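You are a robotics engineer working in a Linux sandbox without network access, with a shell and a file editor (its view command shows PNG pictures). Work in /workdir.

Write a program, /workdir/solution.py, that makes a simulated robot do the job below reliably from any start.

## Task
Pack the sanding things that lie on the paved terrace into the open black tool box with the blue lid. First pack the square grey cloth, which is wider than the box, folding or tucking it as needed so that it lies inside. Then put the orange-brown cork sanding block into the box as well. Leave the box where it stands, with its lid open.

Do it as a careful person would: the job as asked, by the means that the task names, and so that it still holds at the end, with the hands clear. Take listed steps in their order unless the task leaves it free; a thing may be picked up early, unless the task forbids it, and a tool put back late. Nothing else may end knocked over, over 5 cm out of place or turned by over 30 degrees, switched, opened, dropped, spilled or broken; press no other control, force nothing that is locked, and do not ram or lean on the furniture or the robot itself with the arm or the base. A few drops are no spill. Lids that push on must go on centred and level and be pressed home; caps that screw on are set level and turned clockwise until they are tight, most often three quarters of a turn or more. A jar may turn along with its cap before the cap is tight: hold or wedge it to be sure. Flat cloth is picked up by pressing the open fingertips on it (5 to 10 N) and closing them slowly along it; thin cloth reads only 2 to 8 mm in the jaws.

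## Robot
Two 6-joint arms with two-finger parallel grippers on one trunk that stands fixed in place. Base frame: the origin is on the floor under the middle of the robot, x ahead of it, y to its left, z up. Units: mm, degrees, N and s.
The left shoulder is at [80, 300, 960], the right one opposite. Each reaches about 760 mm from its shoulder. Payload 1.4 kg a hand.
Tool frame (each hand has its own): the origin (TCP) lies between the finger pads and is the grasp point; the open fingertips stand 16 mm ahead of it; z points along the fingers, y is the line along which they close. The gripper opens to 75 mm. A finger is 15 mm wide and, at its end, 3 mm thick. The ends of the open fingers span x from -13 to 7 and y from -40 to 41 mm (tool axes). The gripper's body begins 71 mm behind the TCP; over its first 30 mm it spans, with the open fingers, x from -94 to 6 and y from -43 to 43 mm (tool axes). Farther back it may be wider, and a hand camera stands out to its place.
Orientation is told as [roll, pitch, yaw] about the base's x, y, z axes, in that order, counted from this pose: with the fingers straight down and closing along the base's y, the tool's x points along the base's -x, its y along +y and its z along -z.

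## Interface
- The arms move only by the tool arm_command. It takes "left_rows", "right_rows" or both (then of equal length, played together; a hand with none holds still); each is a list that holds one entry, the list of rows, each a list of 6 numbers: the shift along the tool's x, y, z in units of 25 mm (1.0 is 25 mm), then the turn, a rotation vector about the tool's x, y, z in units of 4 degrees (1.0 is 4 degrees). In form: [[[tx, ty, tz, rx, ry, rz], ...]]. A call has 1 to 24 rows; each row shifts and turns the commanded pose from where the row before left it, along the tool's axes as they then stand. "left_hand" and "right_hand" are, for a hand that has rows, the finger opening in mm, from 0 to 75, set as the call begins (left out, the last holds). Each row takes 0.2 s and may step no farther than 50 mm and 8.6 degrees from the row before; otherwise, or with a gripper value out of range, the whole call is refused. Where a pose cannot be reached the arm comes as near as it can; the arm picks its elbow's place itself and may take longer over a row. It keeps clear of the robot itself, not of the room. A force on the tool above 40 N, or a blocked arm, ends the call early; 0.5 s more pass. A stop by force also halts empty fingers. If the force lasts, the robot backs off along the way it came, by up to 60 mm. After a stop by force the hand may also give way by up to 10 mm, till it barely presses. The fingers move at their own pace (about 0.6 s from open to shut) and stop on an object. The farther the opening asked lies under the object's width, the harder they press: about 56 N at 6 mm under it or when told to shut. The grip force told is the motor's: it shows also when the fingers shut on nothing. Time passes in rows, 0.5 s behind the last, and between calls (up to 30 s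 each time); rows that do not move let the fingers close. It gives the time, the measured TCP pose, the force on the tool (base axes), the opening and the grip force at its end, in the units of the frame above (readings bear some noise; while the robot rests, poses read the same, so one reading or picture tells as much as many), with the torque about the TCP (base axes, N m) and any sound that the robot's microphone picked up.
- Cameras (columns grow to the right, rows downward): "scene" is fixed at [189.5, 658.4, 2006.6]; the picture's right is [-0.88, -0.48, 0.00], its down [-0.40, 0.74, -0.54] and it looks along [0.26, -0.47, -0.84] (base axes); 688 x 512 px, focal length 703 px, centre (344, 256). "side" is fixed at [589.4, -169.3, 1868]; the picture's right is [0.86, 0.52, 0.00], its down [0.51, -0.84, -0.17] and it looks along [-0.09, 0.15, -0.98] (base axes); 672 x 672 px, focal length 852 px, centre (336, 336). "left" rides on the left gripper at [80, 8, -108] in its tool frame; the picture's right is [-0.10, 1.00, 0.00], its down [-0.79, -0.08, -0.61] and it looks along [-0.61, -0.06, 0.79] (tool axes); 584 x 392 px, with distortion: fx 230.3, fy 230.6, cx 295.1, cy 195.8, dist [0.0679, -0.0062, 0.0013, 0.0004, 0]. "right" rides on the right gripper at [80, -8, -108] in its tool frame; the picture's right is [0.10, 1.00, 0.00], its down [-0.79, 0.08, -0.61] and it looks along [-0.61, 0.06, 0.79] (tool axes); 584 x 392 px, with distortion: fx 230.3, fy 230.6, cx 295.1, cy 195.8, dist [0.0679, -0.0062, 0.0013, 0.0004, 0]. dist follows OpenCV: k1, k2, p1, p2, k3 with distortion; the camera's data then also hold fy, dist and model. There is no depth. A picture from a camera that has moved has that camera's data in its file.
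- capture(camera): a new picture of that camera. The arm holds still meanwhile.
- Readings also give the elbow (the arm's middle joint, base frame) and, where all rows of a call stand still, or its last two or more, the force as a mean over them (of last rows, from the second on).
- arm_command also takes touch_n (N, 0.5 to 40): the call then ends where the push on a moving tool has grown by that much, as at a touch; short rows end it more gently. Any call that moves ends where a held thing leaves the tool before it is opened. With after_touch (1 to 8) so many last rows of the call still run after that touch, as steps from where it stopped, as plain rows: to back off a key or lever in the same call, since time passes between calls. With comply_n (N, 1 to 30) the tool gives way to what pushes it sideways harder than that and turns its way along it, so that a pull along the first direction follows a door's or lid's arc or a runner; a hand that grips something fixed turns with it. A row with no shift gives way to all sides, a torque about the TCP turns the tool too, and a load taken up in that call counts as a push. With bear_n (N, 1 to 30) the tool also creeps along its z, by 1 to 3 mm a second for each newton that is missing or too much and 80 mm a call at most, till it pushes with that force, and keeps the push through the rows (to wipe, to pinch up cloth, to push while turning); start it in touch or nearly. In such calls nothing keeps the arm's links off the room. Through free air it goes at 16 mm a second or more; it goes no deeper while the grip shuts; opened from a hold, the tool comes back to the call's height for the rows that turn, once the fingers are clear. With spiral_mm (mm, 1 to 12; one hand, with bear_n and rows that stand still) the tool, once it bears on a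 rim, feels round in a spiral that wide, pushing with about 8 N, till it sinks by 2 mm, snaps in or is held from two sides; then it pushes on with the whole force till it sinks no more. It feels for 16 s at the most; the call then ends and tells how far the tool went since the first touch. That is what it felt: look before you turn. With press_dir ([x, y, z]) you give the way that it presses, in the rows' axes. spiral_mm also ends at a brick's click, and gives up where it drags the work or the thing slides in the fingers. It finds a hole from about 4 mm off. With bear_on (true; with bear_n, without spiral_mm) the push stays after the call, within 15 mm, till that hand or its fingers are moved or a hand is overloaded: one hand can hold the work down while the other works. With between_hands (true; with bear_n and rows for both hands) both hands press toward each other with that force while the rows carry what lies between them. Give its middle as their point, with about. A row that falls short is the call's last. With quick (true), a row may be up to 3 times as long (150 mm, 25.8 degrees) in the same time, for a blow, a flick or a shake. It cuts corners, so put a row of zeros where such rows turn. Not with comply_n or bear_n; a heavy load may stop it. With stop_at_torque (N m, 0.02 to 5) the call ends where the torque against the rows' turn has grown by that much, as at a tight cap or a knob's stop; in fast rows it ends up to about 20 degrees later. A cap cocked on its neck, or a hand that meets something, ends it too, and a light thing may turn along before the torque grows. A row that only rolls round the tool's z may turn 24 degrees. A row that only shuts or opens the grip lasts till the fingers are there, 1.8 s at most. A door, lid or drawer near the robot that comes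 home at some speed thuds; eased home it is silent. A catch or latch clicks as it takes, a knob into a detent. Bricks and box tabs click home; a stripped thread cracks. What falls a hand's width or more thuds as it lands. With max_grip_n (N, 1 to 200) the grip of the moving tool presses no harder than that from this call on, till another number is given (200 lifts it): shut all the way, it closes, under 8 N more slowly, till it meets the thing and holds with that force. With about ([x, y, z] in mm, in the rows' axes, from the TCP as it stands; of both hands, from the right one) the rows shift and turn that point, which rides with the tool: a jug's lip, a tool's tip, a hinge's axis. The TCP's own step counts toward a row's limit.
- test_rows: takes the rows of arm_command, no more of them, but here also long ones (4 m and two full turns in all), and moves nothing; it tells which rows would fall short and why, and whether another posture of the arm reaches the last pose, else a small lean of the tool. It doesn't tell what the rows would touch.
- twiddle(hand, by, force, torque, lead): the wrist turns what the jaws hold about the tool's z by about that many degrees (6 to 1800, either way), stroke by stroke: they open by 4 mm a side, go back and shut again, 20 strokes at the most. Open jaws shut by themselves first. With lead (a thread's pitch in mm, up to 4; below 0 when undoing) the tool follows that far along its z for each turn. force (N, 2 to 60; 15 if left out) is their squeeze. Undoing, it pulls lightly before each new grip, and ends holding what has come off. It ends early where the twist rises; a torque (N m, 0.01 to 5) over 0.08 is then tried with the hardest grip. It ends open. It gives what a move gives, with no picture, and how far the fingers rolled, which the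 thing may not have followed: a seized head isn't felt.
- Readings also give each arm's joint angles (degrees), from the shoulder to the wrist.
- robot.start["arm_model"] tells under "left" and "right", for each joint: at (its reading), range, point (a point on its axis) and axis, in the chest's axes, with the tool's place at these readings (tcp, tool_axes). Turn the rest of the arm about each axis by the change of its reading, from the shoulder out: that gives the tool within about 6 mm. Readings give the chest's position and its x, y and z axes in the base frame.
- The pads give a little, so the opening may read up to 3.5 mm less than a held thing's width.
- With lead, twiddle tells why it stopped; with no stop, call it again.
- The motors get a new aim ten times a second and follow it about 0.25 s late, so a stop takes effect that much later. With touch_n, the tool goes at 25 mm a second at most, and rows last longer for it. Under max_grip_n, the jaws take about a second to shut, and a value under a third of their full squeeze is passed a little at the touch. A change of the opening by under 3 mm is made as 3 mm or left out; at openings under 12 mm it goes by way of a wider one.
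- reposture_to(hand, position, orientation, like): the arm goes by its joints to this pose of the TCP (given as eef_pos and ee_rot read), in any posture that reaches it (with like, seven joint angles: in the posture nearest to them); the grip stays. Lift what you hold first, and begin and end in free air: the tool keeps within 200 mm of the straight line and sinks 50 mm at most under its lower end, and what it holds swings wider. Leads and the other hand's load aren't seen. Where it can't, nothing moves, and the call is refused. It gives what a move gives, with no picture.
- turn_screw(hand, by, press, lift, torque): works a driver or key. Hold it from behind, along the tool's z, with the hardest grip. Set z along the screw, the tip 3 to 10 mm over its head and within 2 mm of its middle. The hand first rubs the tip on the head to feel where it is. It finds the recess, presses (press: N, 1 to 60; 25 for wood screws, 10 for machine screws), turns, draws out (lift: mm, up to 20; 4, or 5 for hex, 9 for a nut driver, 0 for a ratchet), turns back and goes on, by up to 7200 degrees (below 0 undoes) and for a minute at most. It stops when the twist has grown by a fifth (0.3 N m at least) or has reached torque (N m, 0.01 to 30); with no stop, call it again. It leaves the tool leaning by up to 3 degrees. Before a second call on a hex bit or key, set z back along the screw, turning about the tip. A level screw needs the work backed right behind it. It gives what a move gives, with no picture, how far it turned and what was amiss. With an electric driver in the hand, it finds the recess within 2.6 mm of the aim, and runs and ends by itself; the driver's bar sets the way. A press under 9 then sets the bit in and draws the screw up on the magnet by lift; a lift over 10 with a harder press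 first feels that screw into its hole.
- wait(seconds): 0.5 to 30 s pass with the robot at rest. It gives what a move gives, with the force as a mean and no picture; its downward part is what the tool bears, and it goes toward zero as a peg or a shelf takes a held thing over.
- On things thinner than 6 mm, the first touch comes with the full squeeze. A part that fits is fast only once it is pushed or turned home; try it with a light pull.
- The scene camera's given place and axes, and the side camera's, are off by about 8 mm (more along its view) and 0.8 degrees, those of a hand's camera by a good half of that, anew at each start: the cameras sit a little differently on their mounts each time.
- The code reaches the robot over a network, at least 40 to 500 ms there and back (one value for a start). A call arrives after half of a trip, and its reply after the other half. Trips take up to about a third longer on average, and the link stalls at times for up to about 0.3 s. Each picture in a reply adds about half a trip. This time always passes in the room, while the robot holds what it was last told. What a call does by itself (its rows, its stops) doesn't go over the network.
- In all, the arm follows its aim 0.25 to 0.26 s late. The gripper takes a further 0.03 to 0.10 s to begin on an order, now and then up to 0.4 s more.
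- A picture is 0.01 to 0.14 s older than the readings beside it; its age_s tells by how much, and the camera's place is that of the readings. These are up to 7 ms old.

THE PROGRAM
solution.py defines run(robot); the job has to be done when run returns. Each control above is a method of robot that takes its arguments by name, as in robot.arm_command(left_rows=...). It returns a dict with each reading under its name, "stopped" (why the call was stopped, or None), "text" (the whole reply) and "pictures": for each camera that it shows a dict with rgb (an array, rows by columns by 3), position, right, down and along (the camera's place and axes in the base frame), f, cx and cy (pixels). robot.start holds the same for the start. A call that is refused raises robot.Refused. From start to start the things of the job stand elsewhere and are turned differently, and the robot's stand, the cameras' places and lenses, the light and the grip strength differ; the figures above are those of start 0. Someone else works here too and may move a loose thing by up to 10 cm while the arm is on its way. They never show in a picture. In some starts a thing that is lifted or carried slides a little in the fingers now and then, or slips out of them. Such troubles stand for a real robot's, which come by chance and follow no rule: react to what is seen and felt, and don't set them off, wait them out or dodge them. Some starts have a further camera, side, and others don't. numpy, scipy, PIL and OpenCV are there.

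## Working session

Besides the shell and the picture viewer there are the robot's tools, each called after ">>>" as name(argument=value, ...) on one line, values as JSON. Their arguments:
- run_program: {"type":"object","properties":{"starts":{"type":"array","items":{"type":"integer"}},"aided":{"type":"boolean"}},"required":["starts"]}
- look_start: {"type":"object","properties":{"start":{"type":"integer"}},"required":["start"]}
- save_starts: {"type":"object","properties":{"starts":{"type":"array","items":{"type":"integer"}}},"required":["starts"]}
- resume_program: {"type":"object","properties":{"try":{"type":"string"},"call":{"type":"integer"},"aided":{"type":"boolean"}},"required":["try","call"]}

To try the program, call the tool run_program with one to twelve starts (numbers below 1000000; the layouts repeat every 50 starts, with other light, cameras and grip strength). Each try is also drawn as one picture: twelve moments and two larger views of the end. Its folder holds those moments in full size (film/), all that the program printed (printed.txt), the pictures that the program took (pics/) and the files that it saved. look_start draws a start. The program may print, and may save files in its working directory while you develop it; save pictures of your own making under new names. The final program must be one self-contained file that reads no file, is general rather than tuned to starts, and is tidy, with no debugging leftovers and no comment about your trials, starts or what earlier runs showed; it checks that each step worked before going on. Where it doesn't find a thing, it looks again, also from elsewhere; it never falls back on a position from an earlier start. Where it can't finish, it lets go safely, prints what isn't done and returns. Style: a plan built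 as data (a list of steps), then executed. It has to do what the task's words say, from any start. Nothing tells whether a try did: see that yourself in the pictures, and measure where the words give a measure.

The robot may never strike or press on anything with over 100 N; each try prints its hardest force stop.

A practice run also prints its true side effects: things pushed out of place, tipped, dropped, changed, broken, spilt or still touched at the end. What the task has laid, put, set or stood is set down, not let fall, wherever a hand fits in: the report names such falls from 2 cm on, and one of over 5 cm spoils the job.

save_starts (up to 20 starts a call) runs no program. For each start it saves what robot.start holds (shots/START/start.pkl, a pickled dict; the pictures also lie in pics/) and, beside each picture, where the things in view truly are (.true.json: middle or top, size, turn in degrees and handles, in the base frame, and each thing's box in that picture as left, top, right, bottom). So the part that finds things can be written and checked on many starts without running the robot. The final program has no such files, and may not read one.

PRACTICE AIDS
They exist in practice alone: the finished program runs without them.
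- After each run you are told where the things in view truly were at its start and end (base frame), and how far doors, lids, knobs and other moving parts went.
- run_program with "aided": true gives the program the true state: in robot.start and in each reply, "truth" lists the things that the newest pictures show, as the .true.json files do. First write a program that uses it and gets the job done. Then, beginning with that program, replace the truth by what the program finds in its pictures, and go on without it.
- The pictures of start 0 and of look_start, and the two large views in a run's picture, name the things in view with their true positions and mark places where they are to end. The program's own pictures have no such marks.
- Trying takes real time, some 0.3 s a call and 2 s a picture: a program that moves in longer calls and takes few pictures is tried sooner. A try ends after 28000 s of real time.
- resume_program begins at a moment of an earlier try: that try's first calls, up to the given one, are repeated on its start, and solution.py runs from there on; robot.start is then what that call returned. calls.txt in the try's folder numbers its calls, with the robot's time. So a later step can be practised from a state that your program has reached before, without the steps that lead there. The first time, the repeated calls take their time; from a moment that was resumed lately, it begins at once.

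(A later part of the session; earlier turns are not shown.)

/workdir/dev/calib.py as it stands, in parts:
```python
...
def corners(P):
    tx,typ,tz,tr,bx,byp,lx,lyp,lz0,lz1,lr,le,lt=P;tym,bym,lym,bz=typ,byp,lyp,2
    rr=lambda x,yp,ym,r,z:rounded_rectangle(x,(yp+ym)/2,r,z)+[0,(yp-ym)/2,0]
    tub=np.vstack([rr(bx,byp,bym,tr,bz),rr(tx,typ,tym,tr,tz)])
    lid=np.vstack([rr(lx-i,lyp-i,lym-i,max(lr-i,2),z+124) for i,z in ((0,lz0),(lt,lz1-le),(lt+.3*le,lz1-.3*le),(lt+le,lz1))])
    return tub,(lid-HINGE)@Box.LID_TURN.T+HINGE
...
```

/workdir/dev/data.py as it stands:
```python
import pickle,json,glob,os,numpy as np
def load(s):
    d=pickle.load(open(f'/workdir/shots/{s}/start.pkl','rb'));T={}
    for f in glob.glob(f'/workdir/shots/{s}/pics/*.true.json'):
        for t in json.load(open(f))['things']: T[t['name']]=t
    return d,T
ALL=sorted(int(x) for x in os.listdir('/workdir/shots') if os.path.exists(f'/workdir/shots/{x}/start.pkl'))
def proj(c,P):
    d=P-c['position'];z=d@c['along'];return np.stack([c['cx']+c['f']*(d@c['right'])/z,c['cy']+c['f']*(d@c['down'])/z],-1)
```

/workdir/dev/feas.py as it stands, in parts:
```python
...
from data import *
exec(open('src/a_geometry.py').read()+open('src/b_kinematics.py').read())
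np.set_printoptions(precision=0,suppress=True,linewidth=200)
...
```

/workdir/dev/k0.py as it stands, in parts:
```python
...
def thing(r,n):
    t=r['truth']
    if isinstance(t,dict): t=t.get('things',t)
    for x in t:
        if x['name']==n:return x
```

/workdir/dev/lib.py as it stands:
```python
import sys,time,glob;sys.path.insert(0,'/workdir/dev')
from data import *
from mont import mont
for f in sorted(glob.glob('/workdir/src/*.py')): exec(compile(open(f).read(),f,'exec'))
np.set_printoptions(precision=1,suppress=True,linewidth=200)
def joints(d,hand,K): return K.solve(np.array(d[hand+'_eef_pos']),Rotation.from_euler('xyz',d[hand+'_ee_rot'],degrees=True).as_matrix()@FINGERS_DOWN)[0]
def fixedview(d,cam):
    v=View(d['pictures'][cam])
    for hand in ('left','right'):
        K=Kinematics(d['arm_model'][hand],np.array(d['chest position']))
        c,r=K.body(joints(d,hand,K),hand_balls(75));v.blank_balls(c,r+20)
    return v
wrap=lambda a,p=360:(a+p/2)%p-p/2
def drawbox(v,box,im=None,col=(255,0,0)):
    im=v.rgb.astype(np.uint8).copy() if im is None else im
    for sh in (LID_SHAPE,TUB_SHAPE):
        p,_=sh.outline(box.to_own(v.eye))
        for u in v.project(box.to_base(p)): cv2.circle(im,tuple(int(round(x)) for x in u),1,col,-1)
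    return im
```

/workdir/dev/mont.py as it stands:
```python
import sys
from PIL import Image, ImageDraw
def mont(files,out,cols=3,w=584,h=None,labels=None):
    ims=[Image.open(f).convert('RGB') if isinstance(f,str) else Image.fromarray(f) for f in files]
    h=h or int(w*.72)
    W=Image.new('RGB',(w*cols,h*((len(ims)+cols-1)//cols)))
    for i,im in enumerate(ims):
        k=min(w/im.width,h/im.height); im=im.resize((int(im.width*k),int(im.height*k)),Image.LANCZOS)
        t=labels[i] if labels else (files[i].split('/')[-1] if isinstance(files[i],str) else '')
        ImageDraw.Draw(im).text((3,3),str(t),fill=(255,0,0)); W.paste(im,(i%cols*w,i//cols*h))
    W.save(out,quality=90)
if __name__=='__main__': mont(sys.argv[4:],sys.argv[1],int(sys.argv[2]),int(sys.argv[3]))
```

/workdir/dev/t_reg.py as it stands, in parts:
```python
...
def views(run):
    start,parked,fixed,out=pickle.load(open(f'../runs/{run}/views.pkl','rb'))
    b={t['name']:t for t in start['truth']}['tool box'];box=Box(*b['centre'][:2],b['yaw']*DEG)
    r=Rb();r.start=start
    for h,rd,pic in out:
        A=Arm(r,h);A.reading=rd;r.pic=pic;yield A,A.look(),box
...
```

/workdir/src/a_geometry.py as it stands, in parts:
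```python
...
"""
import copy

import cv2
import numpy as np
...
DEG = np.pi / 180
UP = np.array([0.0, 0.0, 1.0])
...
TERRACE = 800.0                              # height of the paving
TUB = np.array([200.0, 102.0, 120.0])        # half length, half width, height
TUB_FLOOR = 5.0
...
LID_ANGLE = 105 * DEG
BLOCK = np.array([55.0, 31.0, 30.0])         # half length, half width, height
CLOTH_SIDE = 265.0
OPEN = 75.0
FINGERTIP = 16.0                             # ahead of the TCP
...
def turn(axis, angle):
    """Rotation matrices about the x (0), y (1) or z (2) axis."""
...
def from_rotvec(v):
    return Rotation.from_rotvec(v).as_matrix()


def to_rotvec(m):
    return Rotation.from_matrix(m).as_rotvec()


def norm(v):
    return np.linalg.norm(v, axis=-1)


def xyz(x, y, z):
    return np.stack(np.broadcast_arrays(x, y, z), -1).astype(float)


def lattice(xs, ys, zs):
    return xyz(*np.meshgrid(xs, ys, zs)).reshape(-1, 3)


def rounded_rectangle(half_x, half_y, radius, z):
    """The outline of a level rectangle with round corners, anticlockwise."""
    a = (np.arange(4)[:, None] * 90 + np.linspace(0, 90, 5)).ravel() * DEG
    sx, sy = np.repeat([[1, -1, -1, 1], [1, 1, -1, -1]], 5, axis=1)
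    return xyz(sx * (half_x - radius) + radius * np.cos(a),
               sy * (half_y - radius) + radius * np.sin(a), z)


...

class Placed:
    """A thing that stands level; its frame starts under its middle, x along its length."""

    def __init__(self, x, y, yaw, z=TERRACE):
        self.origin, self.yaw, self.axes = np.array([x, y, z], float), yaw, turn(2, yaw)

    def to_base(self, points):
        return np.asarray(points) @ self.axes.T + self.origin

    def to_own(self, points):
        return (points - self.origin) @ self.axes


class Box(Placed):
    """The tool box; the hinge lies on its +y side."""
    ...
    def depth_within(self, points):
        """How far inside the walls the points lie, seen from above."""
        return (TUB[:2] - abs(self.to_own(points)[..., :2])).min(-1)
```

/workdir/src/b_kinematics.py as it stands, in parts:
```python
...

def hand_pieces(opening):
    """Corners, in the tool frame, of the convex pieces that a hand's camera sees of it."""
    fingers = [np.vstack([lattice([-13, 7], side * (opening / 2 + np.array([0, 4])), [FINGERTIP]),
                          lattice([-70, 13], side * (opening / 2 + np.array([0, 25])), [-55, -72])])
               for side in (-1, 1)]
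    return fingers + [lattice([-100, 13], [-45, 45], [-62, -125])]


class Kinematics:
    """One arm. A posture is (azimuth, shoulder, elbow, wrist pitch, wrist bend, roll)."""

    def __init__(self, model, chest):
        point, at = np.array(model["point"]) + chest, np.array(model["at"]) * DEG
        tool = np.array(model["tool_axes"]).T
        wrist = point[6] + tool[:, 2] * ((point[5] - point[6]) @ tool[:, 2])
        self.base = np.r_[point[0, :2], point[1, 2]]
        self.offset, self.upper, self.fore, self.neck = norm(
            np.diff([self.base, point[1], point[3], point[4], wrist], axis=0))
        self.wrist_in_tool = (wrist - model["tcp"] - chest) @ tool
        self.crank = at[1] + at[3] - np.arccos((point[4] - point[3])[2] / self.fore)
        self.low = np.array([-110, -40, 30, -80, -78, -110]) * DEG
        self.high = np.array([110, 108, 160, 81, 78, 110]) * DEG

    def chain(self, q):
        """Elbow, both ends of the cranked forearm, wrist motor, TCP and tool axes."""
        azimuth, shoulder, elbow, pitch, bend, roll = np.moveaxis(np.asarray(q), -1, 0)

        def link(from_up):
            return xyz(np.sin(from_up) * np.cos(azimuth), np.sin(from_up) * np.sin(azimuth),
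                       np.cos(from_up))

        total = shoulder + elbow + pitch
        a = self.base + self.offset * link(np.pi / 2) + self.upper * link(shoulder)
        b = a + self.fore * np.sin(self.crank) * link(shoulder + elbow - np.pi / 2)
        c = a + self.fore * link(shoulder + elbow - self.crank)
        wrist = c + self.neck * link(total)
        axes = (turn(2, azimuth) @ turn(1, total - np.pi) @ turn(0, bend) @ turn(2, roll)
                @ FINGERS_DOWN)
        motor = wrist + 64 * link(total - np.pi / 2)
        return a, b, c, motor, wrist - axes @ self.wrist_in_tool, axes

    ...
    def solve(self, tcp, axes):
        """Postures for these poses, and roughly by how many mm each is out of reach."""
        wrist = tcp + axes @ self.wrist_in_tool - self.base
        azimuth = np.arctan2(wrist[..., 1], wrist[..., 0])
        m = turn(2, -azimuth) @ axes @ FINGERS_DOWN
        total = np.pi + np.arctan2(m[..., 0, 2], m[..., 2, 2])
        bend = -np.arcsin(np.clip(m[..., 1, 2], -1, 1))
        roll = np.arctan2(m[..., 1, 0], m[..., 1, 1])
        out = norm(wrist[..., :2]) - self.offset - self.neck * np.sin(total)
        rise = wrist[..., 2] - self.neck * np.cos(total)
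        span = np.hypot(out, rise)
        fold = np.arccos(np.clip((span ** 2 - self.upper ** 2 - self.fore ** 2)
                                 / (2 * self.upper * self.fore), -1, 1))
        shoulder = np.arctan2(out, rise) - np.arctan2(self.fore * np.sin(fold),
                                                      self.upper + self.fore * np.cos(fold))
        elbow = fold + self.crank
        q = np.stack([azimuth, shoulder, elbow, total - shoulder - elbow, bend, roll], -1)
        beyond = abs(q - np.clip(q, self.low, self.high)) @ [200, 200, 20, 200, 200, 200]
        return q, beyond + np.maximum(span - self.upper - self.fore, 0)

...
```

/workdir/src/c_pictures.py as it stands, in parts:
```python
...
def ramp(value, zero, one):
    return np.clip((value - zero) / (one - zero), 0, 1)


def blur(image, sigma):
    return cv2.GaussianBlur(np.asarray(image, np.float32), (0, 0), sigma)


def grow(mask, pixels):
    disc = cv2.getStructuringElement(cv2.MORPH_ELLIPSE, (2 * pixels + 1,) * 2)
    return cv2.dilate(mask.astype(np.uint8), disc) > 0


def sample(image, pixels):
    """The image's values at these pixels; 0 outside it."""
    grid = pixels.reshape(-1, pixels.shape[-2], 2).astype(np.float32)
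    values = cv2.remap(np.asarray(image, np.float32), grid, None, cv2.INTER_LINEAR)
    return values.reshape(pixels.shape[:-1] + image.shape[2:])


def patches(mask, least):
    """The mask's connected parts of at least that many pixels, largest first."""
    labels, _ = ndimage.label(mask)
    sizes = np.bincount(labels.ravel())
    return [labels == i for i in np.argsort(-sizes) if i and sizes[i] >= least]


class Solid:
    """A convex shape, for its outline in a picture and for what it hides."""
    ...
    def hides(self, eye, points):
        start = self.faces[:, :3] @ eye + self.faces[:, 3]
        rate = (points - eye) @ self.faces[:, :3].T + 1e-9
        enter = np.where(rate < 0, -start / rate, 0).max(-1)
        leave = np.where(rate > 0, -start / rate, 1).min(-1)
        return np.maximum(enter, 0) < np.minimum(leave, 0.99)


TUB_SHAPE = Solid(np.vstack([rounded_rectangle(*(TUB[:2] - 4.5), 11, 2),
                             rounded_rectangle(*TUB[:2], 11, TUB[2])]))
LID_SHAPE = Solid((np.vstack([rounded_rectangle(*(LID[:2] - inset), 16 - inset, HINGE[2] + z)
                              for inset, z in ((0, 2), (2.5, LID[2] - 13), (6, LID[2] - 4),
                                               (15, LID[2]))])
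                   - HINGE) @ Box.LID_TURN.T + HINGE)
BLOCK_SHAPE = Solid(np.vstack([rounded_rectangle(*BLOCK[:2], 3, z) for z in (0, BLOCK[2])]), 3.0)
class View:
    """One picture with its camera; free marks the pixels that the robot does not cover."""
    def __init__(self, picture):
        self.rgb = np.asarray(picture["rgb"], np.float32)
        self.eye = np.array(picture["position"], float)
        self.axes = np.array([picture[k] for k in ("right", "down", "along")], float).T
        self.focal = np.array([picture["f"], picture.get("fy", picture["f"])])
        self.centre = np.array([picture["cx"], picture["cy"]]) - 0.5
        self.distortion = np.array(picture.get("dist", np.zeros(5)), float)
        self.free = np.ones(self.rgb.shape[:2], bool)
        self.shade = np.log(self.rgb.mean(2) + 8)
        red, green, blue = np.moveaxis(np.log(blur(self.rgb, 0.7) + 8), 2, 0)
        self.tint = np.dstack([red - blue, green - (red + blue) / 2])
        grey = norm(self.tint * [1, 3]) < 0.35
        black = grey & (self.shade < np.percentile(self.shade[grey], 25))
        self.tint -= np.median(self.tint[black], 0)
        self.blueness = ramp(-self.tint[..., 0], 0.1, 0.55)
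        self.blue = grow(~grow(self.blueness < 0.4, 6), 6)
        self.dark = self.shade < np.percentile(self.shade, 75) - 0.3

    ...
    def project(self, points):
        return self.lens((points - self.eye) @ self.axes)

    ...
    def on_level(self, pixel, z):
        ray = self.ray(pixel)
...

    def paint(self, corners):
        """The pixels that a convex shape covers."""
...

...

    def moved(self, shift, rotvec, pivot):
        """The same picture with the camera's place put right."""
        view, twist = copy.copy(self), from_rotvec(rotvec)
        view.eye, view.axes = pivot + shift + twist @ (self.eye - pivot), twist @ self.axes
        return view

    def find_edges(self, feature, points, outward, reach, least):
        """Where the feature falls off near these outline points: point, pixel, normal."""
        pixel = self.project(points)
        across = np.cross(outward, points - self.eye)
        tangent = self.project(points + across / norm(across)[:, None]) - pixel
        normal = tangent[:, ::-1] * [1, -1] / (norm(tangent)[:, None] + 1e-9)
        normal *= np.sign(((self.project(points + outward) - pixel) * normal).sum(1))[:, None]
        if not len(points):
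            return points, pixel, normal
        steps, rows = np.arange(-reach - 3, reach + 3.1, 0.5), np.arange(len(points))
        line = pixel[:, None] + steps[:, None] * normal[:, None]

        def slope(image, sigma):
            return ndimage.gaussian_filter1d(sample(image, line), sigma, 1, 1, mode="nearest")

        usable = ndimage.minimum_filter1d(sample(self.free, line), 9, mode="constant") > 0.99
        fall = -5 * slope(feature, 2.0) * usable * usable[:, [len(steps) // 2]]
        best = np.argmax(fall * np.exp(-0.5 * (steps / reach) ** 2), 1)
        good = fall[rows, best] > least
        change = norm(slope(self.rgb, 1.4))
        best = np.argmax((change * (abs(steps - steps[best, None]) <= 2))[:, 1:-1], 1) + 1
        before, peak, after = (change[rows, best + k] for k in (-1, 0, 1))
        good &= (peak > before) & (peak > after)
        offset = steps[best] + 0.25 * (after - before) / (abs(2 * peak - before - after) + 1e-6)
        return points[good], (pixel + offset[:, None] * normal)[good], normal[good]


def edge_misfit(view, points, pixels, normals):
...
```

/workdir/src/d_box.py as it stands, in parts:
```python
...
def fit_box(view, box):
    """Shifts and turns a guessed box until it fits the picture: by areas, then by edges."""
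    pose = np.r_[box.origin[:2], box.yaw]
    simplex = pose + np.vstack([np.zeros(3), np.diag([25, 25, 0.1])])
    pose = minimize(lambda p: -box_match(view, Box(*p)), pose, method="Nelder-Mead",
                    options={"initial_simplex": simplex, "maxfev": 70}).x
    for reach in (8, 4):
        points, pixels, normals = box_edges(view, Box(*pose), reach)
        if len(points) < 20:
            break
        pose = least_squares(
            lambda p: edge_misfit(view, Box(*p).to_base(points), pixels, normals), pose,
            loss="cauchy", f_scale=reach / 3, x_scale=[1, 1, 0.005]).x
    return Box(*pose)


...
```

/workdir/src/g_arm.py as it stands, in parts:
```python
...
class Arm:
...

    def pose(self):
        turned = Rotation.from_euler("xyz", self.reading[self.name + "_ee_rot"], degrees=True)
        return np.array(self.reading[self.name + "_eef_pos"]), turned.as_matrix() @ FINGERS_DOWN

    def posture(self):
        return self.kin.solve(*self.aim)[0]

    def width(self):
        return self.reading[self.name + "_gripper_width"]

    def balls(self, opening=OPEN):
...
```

```bash
cd /workdir/dev && cat > t_col.py <<'E'
from lib import *
np.set_printoptions(precision=2)
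rows=[];ims=[]
for s in ALL:
    d,T=load(s);b=T['sanding block'];B=Placed(*b['centre'][:2],b['yaw']*DEG);t=T['tool box'];box=Box(*t['centre'][:2],t['yaw']*DEG)
    for cam in ('scene','side','right'):
        v=View(d['pictures'][cam]);m=v.paint(B.to_base(BLOCK_SHAPE.corners))
        if m.sum()<300: continue
        o=grow(m,6)&(v.tint[...,0]>.35);o=~grow(~o,2)
        if o.sum()<.3*m.sum(): continue
        fine=abs(v.shade-blur(v.shade,2))
        rows.append([s,cam=='right',*np.median(v.tint[o],0),np.median(v.shade[o])-np.percentile(v.shade,75),np.median(fine[o])])
    if s in (1,7,12,15,24,33):
        v=View(d['pictures']['scene']);ims+=[v.rgb.astype(np.uint8),cv2.applyColorMap((ramp(v.tint[...,0],-.1,1.1)*255).astype(np.uint8),cv2.COLORMAP_TURBO)[...,::-1].copy()]
rows=np.array(rows)
for k in (0,1):
    r=rows[rows[:,1]==k];print(len(r));print(np.percentile(r[:,2:],[0,5,50,95,100],axis=0))
mont(ims,'../pics/a.jpg',4,420,312)
E
rm ../pics/a.jpg; python t_col.py
```

```text
91
[[ 0.46  0.05 -0.68  0.05]
 [ 0.49  0.05 -0.6   0.06]
 [ 0.57  0.06 -0.21  0.1 ]
 [ 0.6   0.08 -0.01  0.16]
 [ 0.61  0.11  0.04  0.17]]
44
[[ 0.46  0.04 -0.63  0.03]
 [ 0.49  0.04 -0.59  0.03]
 [ 0.53  0.05 -0.24  0.05]
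 [ 0.57  0.06  0.02  0.08]
 [ 0.58  0.06  0.21  0.08]]
```

View /workdir/pics/a.jpg

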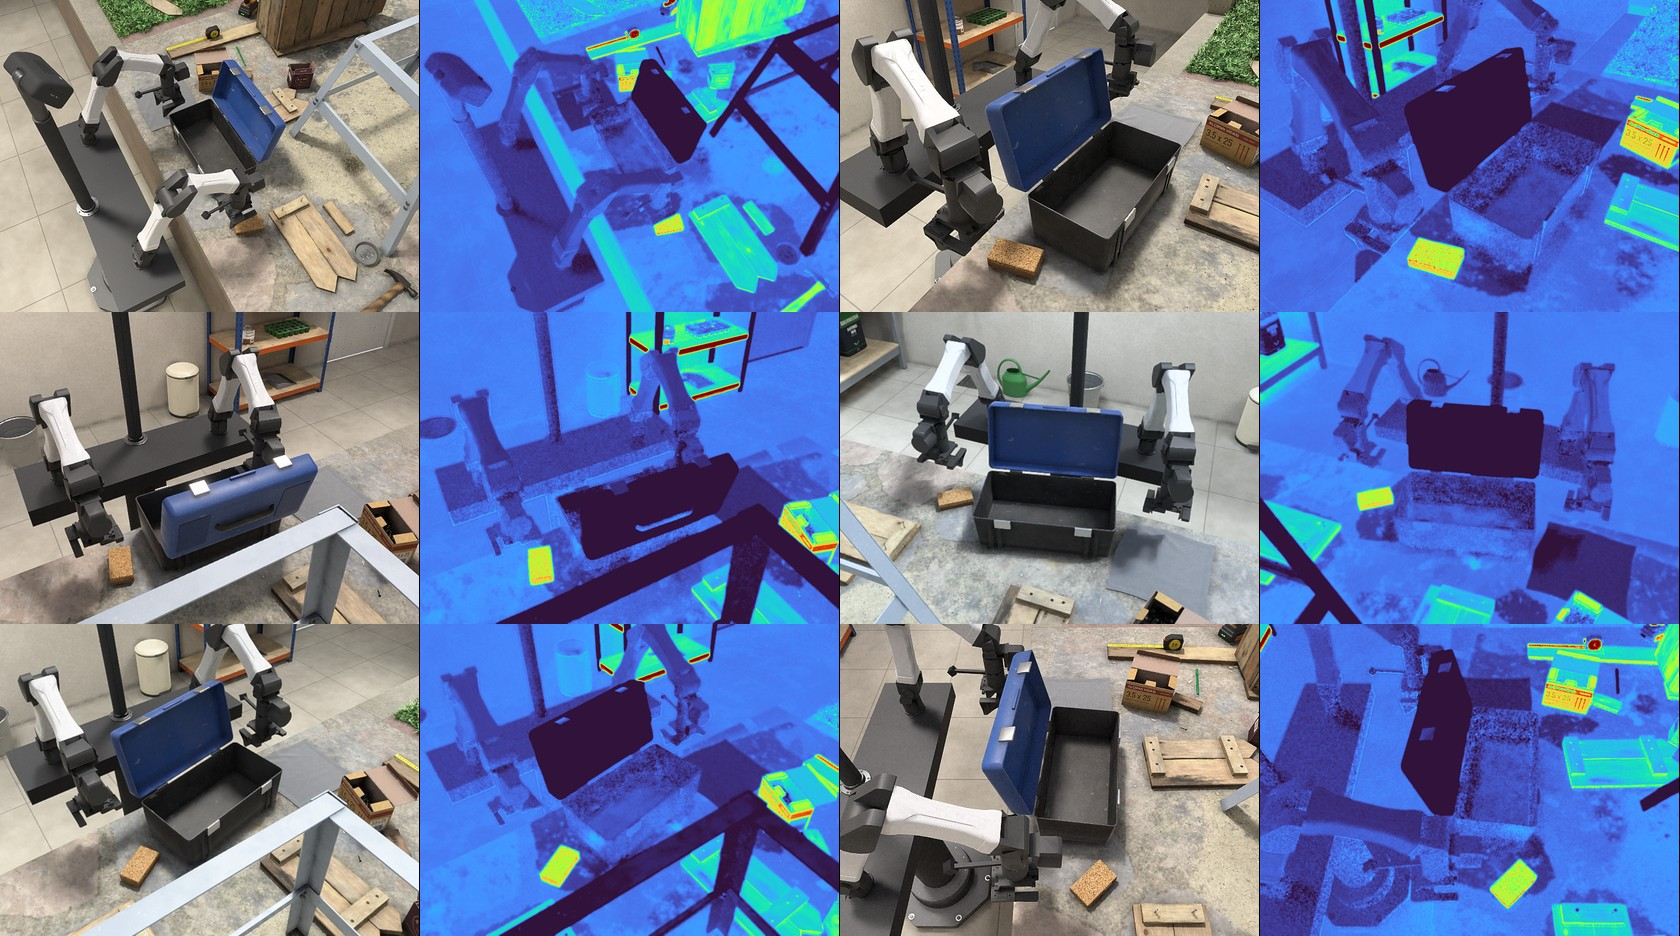

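```bash
cd /workdir/dev && cat >> lib.py <<'E'
def pic(path):
    d=json.load(open(path[:-4]+'.json'));d['rgb']=cv2.imread(path)[...,::-1].copy();return d
E
cat ../runs/004_start4/pics/048_left.json; cat > t_col.py <<'E'
from lib import *
np.set_printoptions(precision=3)
rows=[];ims=[]
def feats(v):
    lg=np.log(blur(v.rgb,1.5)+2);t=np.dstack([lg[...,0]-lg[...,2],lg[...,1]-(lg[...,0]+lg[...,2])/2])
    t=blur(v.tint,1.5)
    rough=cv2.medianBlur(blur(abs(blur(v.shade,1.2)-blur(v.shade,3)),2.5),5)
    return t,rough
for s in ALL:
    d,T=load(s);b=T['rag'];B=Placed(*b['centre'][:2],88*DEG);t=T['tool box'];box=Box(*t['centre'][:2],t['yaw']*DEG)
    for cam in ('scene','side'):
        v=fixedview(d,cam);free=v.free&~grow(v.paint(box.to_base(LID_SHAPE.corners))|v.paint(box.to_base(TUB_SHAPE.corners)),15)
        m=v.paint(B.to_base(lattice([-100,100],[-100,100],[0])))&free
        if m.sum()<1000: continue
        pav=v.paint(lattice([420,700],[-450,650],[800]))&free&~v.paint(B.to_base(lattice([-160,160],[-160,160],[0])))
        t,r=feats(v)
        rows.append([*np.median(t[m],0),*(np.percentile(t[m],84,axis=0)-np.percentile(t[m],16,axis=0))/2,np.median(r[m]),np.percentile(r[m],85),*np.median(t[pav],0),*np.percentile(r[pav],[10,50]),np.median(v.shade[m])-np.median(v.shade[pav]),*(np.median(t[m],0)-np.median(t[pav],0))])
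print('tint2 sd2 rough50 85 | pav tint2 rough10 50 | dshade dtint');print(np.percentile(rows,[0,5,50,95,100],axis=0))
L=[View(pic('../runs/004_start4/pics/'+n+'.png')) for n in ('048_left','049_side','050_scene')]
for run in ('006_start28','006_start47','006_start12'):
    st,pk,fx,out=pickle.load(open(f'../runs/{run}/views.pkl','rb'));L+=[View(out[k][2]) for k in ((1,8) if run!='006_start12' else (7,))]
for v in L:
    t,r=feats(v);ims+=[v.rgb.astype(np.uint8),(np.dstack([ramp(t[...,0],.06,-.1),ramp(r,.02,.004),ramp(t[...,1],-.03,.03)*0])*255).astype(np.uint8)]
mont(ims,'../pics/a.jpg',4,420,290)
E
rm ../pics/a.jpg; python t_col.py
```

```text
{"position": [209.6, 385.3, 1131.5], "right": [-0.2752, 0.9609, 0.0327], "down": [0.7052, 0.1786, 0.6861], "along": [0.6534, 0.2119, -0.7267], "f": 230.3, "cx": 295.1, "cy": 195.8, "fy": 230.6, "dist": [0.0679, -0.0062, 0.0013, 0.0004, 0], "model": "radial", "age_s": 0.045}tint2 sd2 rough50 85 | pav tint2 rough10 50 | dshade dtint
[[-0.083 -0.011  0.001  0.001  0.003  0.004 -0.05   0.001  0.001  0.013 -0.221 -0.181 -0.033]
 [-0.08  -0.008  0.002  0.001  0.004  0.005  0.031  0.006  0.007  0.014 -0.149 -0.162 -0.029]
 [-0.056 -0.004  0.003  0.002  0.004  0.006  0.085  0.015  0.009  0.019 -0.051 -0.144 -0.019]
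 [-0.037 -0.001  0.013  0.003  0.005  0.015  0.111  0.026  0.013  0.026  0.17  -0.073 -0.011]
 [-0.021  0.002  0.017  0.003  0.007  0.11   0.134  0.032  0.021  0.036  0.42  -0.029 -0.004]]
```

View /workdir/pics/a.jpg

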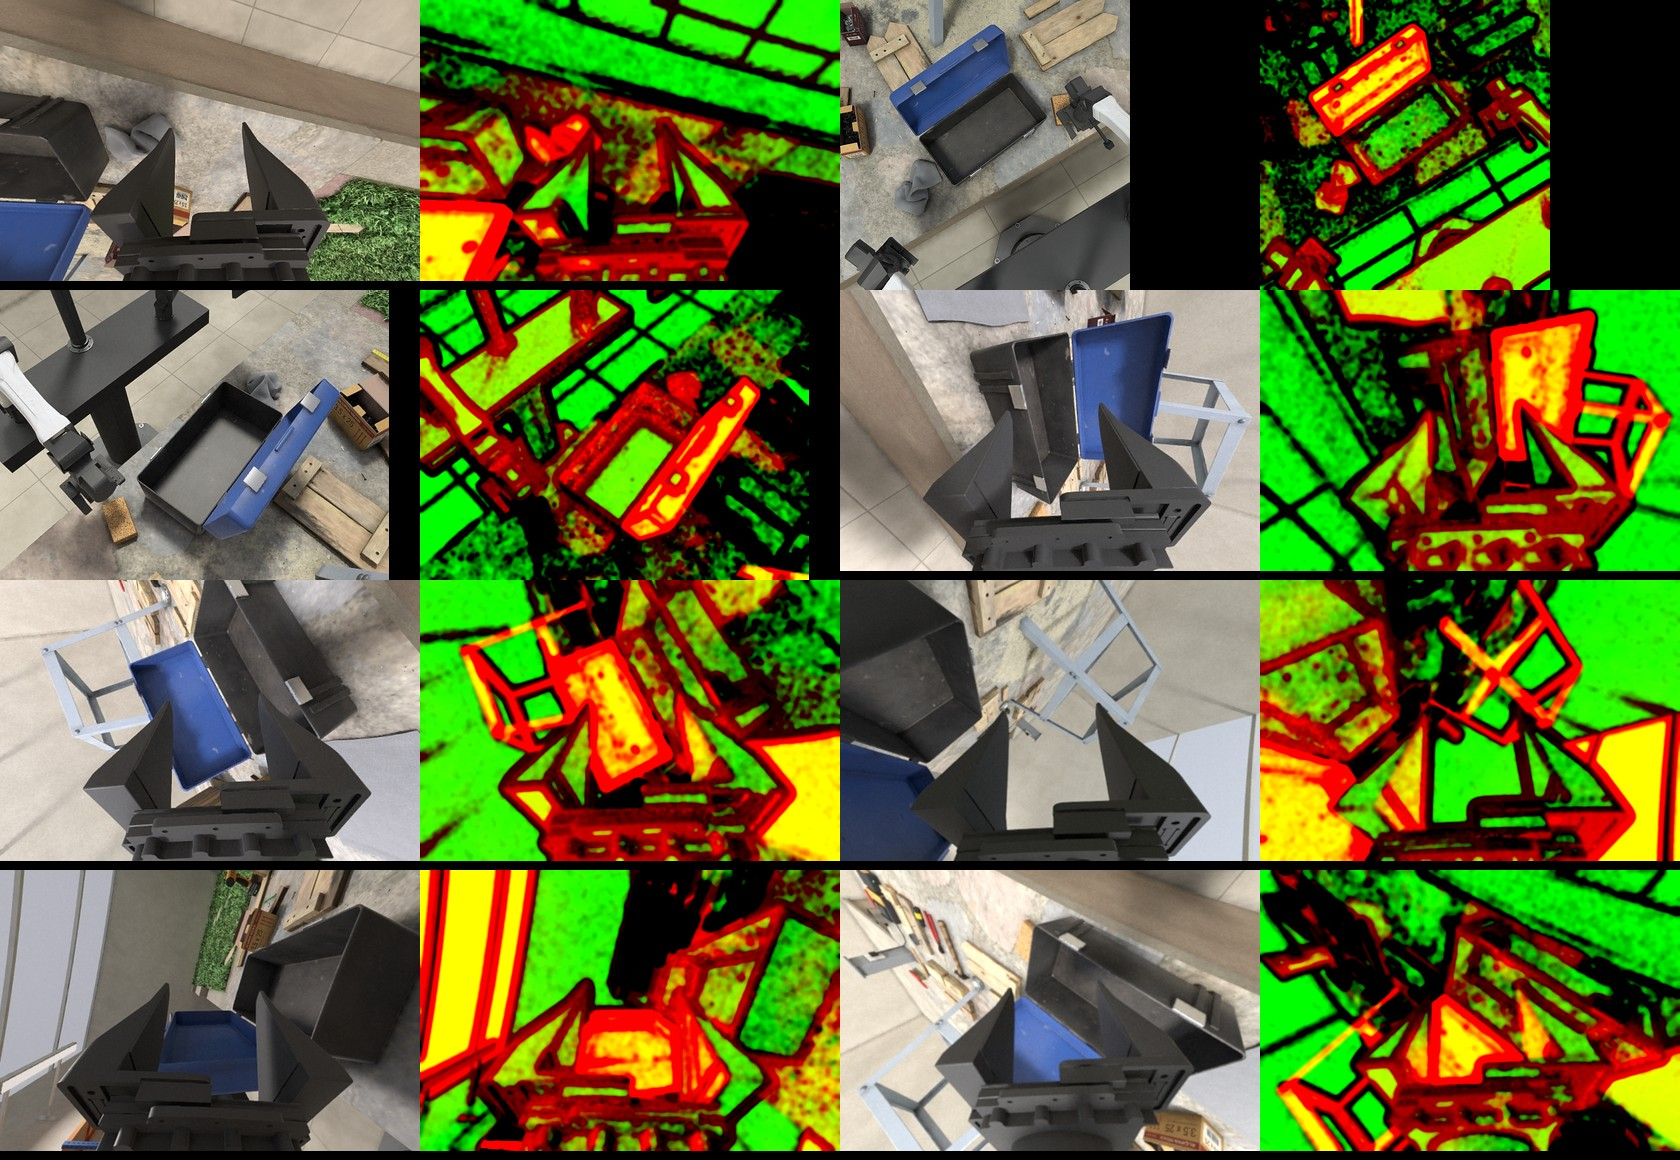

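```bash
cd /workdir && sed -n '/def run/,$p' runs/004_start4/solution.py | head -50; cut -c1-200 runs/004_start4/printed.txt | head -24
```

```text
def run(robot):
    L=Arm(robot,'left');K=Kin(robot.start,'left')
    print(type(robot.start['truth']))
    rag=thing(robot.start,'rag');box=thing(robot.start,'tool box')
    c=np.array(rag['centre']);az=np.degrees(np.arctan2(c[1]-300,c[0]-60))
    R=orient(az,18)
    def snap(*cams):
        for cam in cams: r=robot.capture(camera=cam)
        print('   ',thing(r,'rag'))
    L.go(L.p+[0,0,60]);L.still(2);L.still(2)
    L.go([c[0],c[1],900],R);print(L.last['text'])
    snap('left')
    L.go([c[0],c[1],840],R)
    L.go([c[0],c[1],805],R,step=5,touch_n=5,tag='touch');print(L.last['text'])
    L.still(2)
    L.still(6,bear_n=7,tag='bear');snap('left')
    for g in (55,35,15,0): L.still(3,bear_n=7,grip=g,tag='close')
    print(L.last['text'])
    snap('left','scene')
    L.p,L.R=L.pose()
    L.go(L.p+[0,0,100]);snap('left','scene')
    L.go([520,360,1120],orient(az,30));snap('left','side','scene')
    b=np.array(box['centre'])
    L.go([b[0],b[1]+110,1120],orient(-20,35));snap('left','side','scene')
    L.go([b[0],b[1]+110,1120],orient(-20,35,-70));snap('left','side','scene')
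    L.go([b[0],b[1]+110,1000],orient(-20,25,-70));snap('left','side','scene')
    L.go([b[0],b[1]+110,900],orient(-20,22,-70));snap('left','side','scene')
    L.still(3,grip=60);
    L.go([b[0]-50,b[1]+110,1050],orient(-20,25,-70));
    L.go([400,300,1050],orient(0,10,0));snap('left','side','scene')
<class 'list'>
 t 1.1 cmd [397.7 302.9 945. ] [ 0.3 -0.2  0. ] pos [396.8, 302.7, 941.3] [0.4, 0.6, 0.0] F [-0.7, 0.2, -2.2] w 75.0 0.1 q [-0.2, 25.1, 0.0, 82.8, 72.7, 90.4, -0.3] None []
 t 2.1 cmd [397.7 302.9 945. ] [ 0.3 -0.2  0. ] pos [396.9, 302.7, 941.3] [0.4, 0.6, 0.0] F [0.5, 0.2, -1.4] w 75.0 0.1 q [-0.2, 25.1, 0.0, 82.8, 72.7, 90.4, -0.3] None []
 t 3.1 cmd [397.7 302.9 945. ] [ 0.3 -0.2  0. ] pos [397.0, 302.7, 941.4] [0.4, 0.6, 0.0] F [0.5, 0.3, -1.7] w 75.0 0.0 q [-0.2, 25.1, 0.0, 82.8, 72.7, 90.4, -0.3] None []
 t 5.2 cmd [559. 389. 900.] [ -0.  -18.   10.1] pos [557.2, 387.6, 902.9] [0.3, -18.1, 9.4] F [-9.9, -1.9, -2.2] w 75.0 0.0 q [-9.9, 49.3, 0.0, 51.6, 61.0, 90.1, -0.5] None []
time: 5.2
left_eef_pos: [557.2, 387.6, 902.9]
left_ee_rot: [0.3, -18.1, 9.4]
left_ft_force: [-9.9, -1.9, -2.2]
left_ft_torque: [0.05, -0.04, 0.02]
left_gripper_width: 75.0
left_grasp_force: 0.0
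left_joint angles: [-9.9, 49.3, 0.0, 51.6, 61.0, 90.1, -0.5]
left_elbow: [277.0, 338.1, 1132.0]
right_eef_pos: [397.6, -300.9, 884.3]
right_ee_rot: [0.3, -0.1, 0.1]
right_ft_force: [0.8, -0.4, -0.4]
right_ft_torque: [-0.04, -0.03, 0.04]
right_gripper_width: 75.0
right_grasp_force: 0.0
right_joint angles: [-0.3, 26.8, 0.0, 93.3, 59.9, 89.7, -0.3]
right_elbow: [199.0, -301.0, 1196.1]
left joints allow a turn about the tool's z of: [120.0, -120.0]
chest position: [-0.1, -0.0, 960.1]
```

```bash
cd /workdir && mkdir -p old && cp -r src old/src1 && git init -q 2>/dev/null; python - <<'E'
import re
def sub(f,a,b):
    s=open(f).read();assert s.count(a)==1,(f,a,s.count(a));open(f,'w').write(s.replace(a,b))
A='src/a_geometry.py';B='src/b_kinematics.py';C='src/c_pictures.py'
sub(A,"import copy\n","import copy\nfrom collections import namedtuple\n")
sub(A,"BLOCK = np.array([55.0, 31.0, 30.0])         # half length, half width, height","BLOCK = np.array([55.0, 31.0, 15.0])         # half sizes")
sub(A,"def xyz(x, y, z):",'''def unit(v):
    return v / norm(v)[..., None]


def lack(value, wanted):
    """By how much the value falls short, squared."""
    return np.maximum(wanted - value, 0) ** 2


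def xyz(x, y, z):''')
s=open(B).read()
i=s.index('def hand_pieces');j=s.index('class Kinematics')
s=s[:i]+'''def finger_pieces(opening, side):
    """Corners, in the tool frame, of a finger's tip and of its root."""
    cuts = [lattice([back, 6.4], side * (opening / 2 + np.array([0, thickness])), [z])
            for back, thickness, z in ((-6, 2.6, FINGERTIP), (-29, 8.1, -15), (-70, 26, -55),
                                       (-95, 26, -72))]
    return [np.vstack(cuts[:2]), np.vstack(cuts[1:])]


def hand_pieces(opening):
    """The convex pieces that a hand's camera sees of its hand."""
    body = lattice([-100, 8], [-45, 45], [-68, -125])
    return finger_pieces(opening, -1) + finger_pieces(opening, 1) + [body]


'''+s[j:]
open(B,'w').write(s)
sub(B,'''    """One arm. A posture is (azimuth, shoulder, elbow, wrist pitch, wrist bend, roll)."""
''','''    """One arm. A posture is (azimuth, shoulder, elbow, wrist pitch, wrist bend, roll), as read.

    error holds what the motors don't tell: six joint offsets and the sag of three joints.
    """
''')
sub(B,'''        self.high = np.array([110, 108, 160, 81, 78, 110]) * DEG
''','''        self.high = np.array([110, 108, 160, 81, 78, 110]) * DEG
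        self.error = np.zeros(9)

    def corrected(self, error):
        other = copy.copy(self)
        other.error = error
        return other

    def bias(self, q):
        """By how much the joints truly stand beyond their readings."""
        levers = np.sin(np.cumsum(q[..., 1:4], -1)) * [0.5, 0.5, 0.4]
        loads = levers @ [[1.3, 0, 0], [0.9, 2, 0], [0.4, 1, 2.5]]
        return self.error[:6] + (loads * self.error[6:]) @ np.eye(6)[1:4]
''')
sub(B,"np.moveaxis(np.asarray(q), -1, 0)","np.moveaxis(q + self.bias(q), -1, 0)")
sub(B,"        beyond = abs(q - np.clip","        q = q - self.bias(q - self.bias(q))\n        beyond = abs(q - np.clip")
s=open(C).read()
s=re.sub(r'BLOCK_SHAPE = .*\n','',s)
i=s.index('    def moved');j=s.index('    def find_edges')
s=s[:i]+'''    def moved(self, fix):
        """The same picture with the camera shifted and turned (a rotation vector)."""
        view = copy.copy(self)
        view.eye, view.axes = self.eye + fix[:3], from_rotvec(fix[3:]) @ self.axes
        return view

    def into(self, origin, axes):
        """The same picture with the camera given in another frame."""
        view = copy.copy(self)
        view.eye, view.axes = (self.eye - origin) @ axes, axes.T @ self.axes
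        return view

    def out_of(self, origin, axes):
        return self.into(-origin @ axes, axes.T)

    def seen_by(self, thing):
        return self.into(thing.origin, thing.axes)

'''+s[j:]
s=s.replace("        self.dark = self.shade","        self.corkness = ramp(self.tint[..., 0], 0.25, 0.55) * (abs(self.tint[..., 1] - 0.06) < 0.1)\n        self.dark = self.shade")
open(C,'w').write(s)
E
rm src/d_box.py
cat > src/d_looks.py <<'E'
# ---------------------------------------------------------------- rigid things in pictures

class Look:
    """How a rigid thing shows in a picture. Views are given in the thing's own frame."""

    reaches = (14, 9, 5, 3)                      # pixels within which edges are sought
    unsteadiness = np.repeat([1.0, 0.25 * DEG], 3)

    def first_guess(self, view, cover):
        return np.zeros(6)

    def register(self, view, cover):
        """Corrects the camera's pose, known with this covariance, until the outline fits.

        Returns the correction and its covariance, or None where the outline isn't there.
        """
        fix, prior = self.first_guess(view, cover), np.linalg.inv(cover)
        for reach in self.reaches:
            edges = self.edges(view.moved(fix), reach)
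            for _ in range(4):
                misfit = edge_misfit(view.moved(fix), *edges)
                slopes = np.array([edge_misfit(view.moved(fix + step), *edges) - misfit
                                   for step in 1e-4 * np.eye(6)]) / 1e-4
                weighted = slopes / (reach ** 2 + 9 * misfit ** 2)
                weight = prior + weighted @ slopes.T
                fix = fix - np.linalg.solve(weight, weighted @ misfit + prior @ fix)
        if (abs(misfit) < 1.5).sum() < max(30, 0.6 * len(misfit)) or fix @ prior @ fix > 60:
            return None
        return fix, np.linalg.inv(weight)

    def fit(self, view, thing):
        """Shifts and turns a level thing until it fits: by areas, then by edges."""
        pose = thing.pose()
        simplex = pose + np.vstack([np.zeros(3), np.diag([20, 20, 0.12])])
        pose = minimize(lambda p: -self.match(view.seen_by(thing.at(p))), pose,
                        method="Nelder-Mead", options={"initial_simplex": simplex, "maxfev": 70}).x
        for reach in (8, 4):
            edges = self.edges(view.seen_by(thing.at(pose)), reach)
            if len(edges[0]) > 20:
                pose = least_squares(lambda p: edge_misfit(view.seen_by(thing.at(p)), *edges), pose,
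                                     loss="cauchy", f_scale=reach / 3, x_scale=[1, 1, 0.005]).x
        return thing.at(pose)


class FingerLook(Look):
    """The dark tips of the open fingers."""

    unsteadiness = np.repeat([0.5, 0.1 * DEG], 3)
    tips = [Solid(finger_pieces(OPEN, side)[0], 2.5) for side in (-1, 1)]

    def edges(self, view, reach):
        points, outward = (np.vstack(part) for part in
                           zip(*(tip.outline(view.eye) for tip in self.tips)))
        keep = points[:, 2] > -13
        return view.find_edges(-view.shade, points[keep], outward[keep], reach, 0.15)


class BoxLook(Look):
    """The blue lid and the black tub."""

    reaches = (30, 20, 12, 7, 4, 3)

    def edges(self, view, reach):
        found = []
        for shape, other, feature in ((LID_SHAPE, TUB_SHAPE, view.blueness),
                                      (TUB_SHAPE, LID_SHAPE, -view.shade)):
            points, outward = shape.outline(view.eye)
            beyond = view.eye + 3 * (points + 6 * outward - view.eye)
            keep = ~other.hides(view.eye, beyond if shape is TUB_SHAPE else points)
            keep &= points[:, 2] > 10
            found.append(view.find_edges(feature, points[keep], outward[keep], reach, 0.2))
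        return [np.concatenate(part) for part in zip(*found)]

    def match(self, view):
        """How well blue and black lie where they should, up to 1."""
        lid = view.paint(LID_SHAPE.corners)
        tub = view.paint(TUB_SHAPE.corners) & ~lid & view.free
        wrong = ((lid & ~view.blue & view.free).sum() + (view.blue & ~lid).sum()
                 + 0.5 * (tub & ~view.dark).sum())
        right = (lid & view.blue).sum() + 0.1 * (tub & view.dark).sum()
        return right / (right + wrong + 1)

    def first_guess(self, view, cover):
        if np.trace(cover[3:, 3:]) < (2 * DEG) ** 2:
            return np.zeros(6)
        simplex = np.vstack([np.zeros(3), 0.08 * np.eye(3)])
        swing = minimize(lambda w: -self.match(view.moved(np.r_[0, 0, 0, w])), simplex[0],
                         method="Nelder-Mead", options={"initial_simplex": simplex, "maxfev": 60}).x
        return np.r_[0, 0, 0, swing]

    def find(self, view):
        """The box as this camera, given in the base frame, sees it; or None."""
        guesses, lid_middle = [], LID_SHAPE.corners.mean(0)
        for patch in patches(view.blue, 1500)[:2]:
            seen = view.on_level(ndimage.center_of_mass(patch)[::-1], TERRACE + lid_middle[2])
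            ring = [Box(*(seen - turn(2, yaw) @ lid_middle)[:2], yaw)
                    for yaw in np.arange(0, 360, 8) * DEG]
            scores = np.array([self.match(view.seen_by(box)) for box in ring])
            peaks = scores >= ndimage.maximum_filter1d(scores, 5, mode="wrap")
            guesses += [self.fit(view, ring[i]) for i in np.argsort(-scores * peaks)[:3]]
        return best_of(guesses, lambda box: self.match(view.seen_by(box)), 0.5)


class BlockLook(Look):
    """The cork block, lying so that it has these half sizes."""

    def __init__(self, half):
        self.half = half
        self.shape = Solid(np.vstack([rounded_rectangle(*half[:2], 3, z)
                                      for z in (0, 2 * half[2])]), 3.0)

    def edges(self, view, reach):
        return view.find_edges(view.corkness, *self.shape.outline(view.eye), reach, 0.25)

    def match(self, view):
        """How well the cork colour fills the outline and ends there, up to 1."""
        outline, outward = self.shape.outline(view.eye)
        middle = UP * self.half
        inner = view.project(middle + (outline - middle) * np.c_[[0.45, 0.75, 0.93]][..., None])
        outer = view.project(outline + outward * np.c_[[3, 8, 16]][..., None])
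        filled = sample(view.corkness, inner).mean()
        return (filled / max(sample(view.free, inner).mean(), filled, 0.5)
                - 1.5 * sample(view.corkness, outer).mean())


FINGER_LOOK, BOX_LOOK = FingerLook(), BoxLook()
BLOCK_LOOKS = [BlockLook(BLOCK[order]) for order in ([0, 1, 2], [0, 2, 1], [1, 2, 0])]


class Block(Placed):
    def __init__(self, x, y, yaw, z, look):
        super().__init__(x, y, yaw, z)
        self.look, self.half = look, look.half


def best_of(candidates, score, least):
    best = max(candidates, key=score, default=None)
    return best if best and score(best) > least else None


def behind_box(view, box, within=False):
    """The view without what the box hides of the terrace, or of its own inside."""
    own, view = view.seen_by(box), copy.copy(view)
    shown = own.paint(rounded_rectangle(*TUB[:2], 11, TUB[2])) if within else ~own.paint(
        TUB_SHAPE.corners)
    view.free = view.free & shown & ~own.paint(LID_SHAPE.corners)
    return view


def find_block(view, box):
    """The block as this camera sees it, on the terrace or in the box; or None."""
    rated = []
    speckle = abs(view.shade - blur(view.shade, 2))
    for patch in patches(blur(view.corkness, 1.5) > 0.6, 150):
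        pixel = ndimage.center_of_mass(patch)[::-1]
        within = box.depth_within(view.on_level(pixel, TERRACE + TUB[2])) > 0
        level = TERRACE + TUB_FLOOR * within
        if (not in_workspace(view.on_level(pixel, level)) or np.median(speckle[patch]) < 0.02
                or not 0.44 < np.median(view.tint[patch, 0]) < 0.68):
            continue
        shown = behind_box(view, box, within)
        for look, odds in zip(BLOCK_LOOKS, (0, -0.12, -0.12)):
            x, y, _ = view.on_level(pixel, level + look.half[2])
            ring = [Block(x, y, yaw, level, look) for yaw in np.arange(0, 180, 15) * DEG]
            guess = best_of(ring, lambda block: look.match(shown.seen_by(block)), 0.2)
            if guess:
                block = look.fit(shown, guess)
                rated.append((look.match(shown.seen_by(block)) + odds, block))
    best = best_of(rated, lambda entry: entry[0], 0.55)
    return best and best[1]


E
cat > src/f_belief.py <<'E'
# ---------------------------------------------------------------- what is known

class Belief:
    """The places of things and the errors of joints and cameras, in one Kalman filter."""

    def __init__(self):
        self.slots, self.mean, self.cover = {}, np.zeros(0), np.zeros((0, 0))

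    def __getitem__(self, name):
        return self.mean[self.slots[name]]

    def assume(self, name, value, spread):
        """Starts these numbers anew, independent of all the others."""
        if name not in self.slots:
            self.slots[name] = len(self.mean) + np.arange(len(spread))
            self.mean, self.cover = (np.pad(a, (0, len(spread))) for a in (self.mean, self.cover))
        slot = self.slots[name]
        self.mean[slot] = value
        self.cover[slot] = self.cover[:, slot] = 0
        self.cover[slot, slot] = np.square(spread)

    def absorb(self, predict, look):
        """Learns from a picture; predict gives its view in the thing's frame, as now believed."""
        view, mean, slopes = predict(), self.mean, []
        for step in 1e-4 * np.eye(len(mean)):
            self.mean = mean + step
            other = predict()
            slopes.append(np.r_[other.eye - view.eye, to_rotvec(other.axes @ view.axes.T)] / 1e-4)
        self.mean, slopes = mean, np.array(slopes)
        before = slopes.T @ self.cover @ slopes + np.diag(look.unsteadiness ** 2)
        found = look.register(view, before)
        if found:
            fix, after = found
            gain = self.cover @ slopes @ np.linalg.inv(before)
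            self.mean = mean + gain @ fix
            self.cover = self.cover - gain @ (before - after) @ gain.T
            self.last = fix  #DBG
        return bool(found)


E
python - <<'E'
def sub(f,a,b):
    s=open(f).read();assert s.count(a)==1,(f,a,s.count(a));open(f,'w').write(s.replace(a,b))
A='/workdir/src/a_geometry.py'
sub(A,'''    def to_base(self, points):''','''    def pose(self):
        return np.r_[self.origin[:2], self.yaw]

    def at(self, pose):
        """The same thing at another (x, y, yaw)."""
        other = copy.copy(self)
        Placed.__init__(other, *pose, self.origin[2])
        return other

    def to_base(self, points):''')
sub(A,'''class Placed:''','''def in_workspace(points):
    """Whether these places on the terrace are near enough to be worth a look."""
    x, y = points[..., 0], points[..., 1]
    return (x > 220) & (np.hypot(x - 80, abs(y) - 300) < 720)


class Placed:''')
E
cat > dev/ed.py <<'E'
def sub(f,a,b):
    import glob
    f=glob.glob(f'/workdir/src/{f}_*.py')[0] if len(f)==1 else f
    s=open(f).read();assert s.count(a)==1,(f,a,s.count(a));open(f,'w').write(s.replace(a,b))
def cut(f,a,b,new):
    import glob
    f=glob.glob(f'/workdir/src/{f}_*.py')[0]
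    s=open(f).read();i=s.index(a);j=s.index(b,i+1) if b else len(s);open(f,'w').write(s[:i]+new+s[j:])
E
```

```text
(no output)
```

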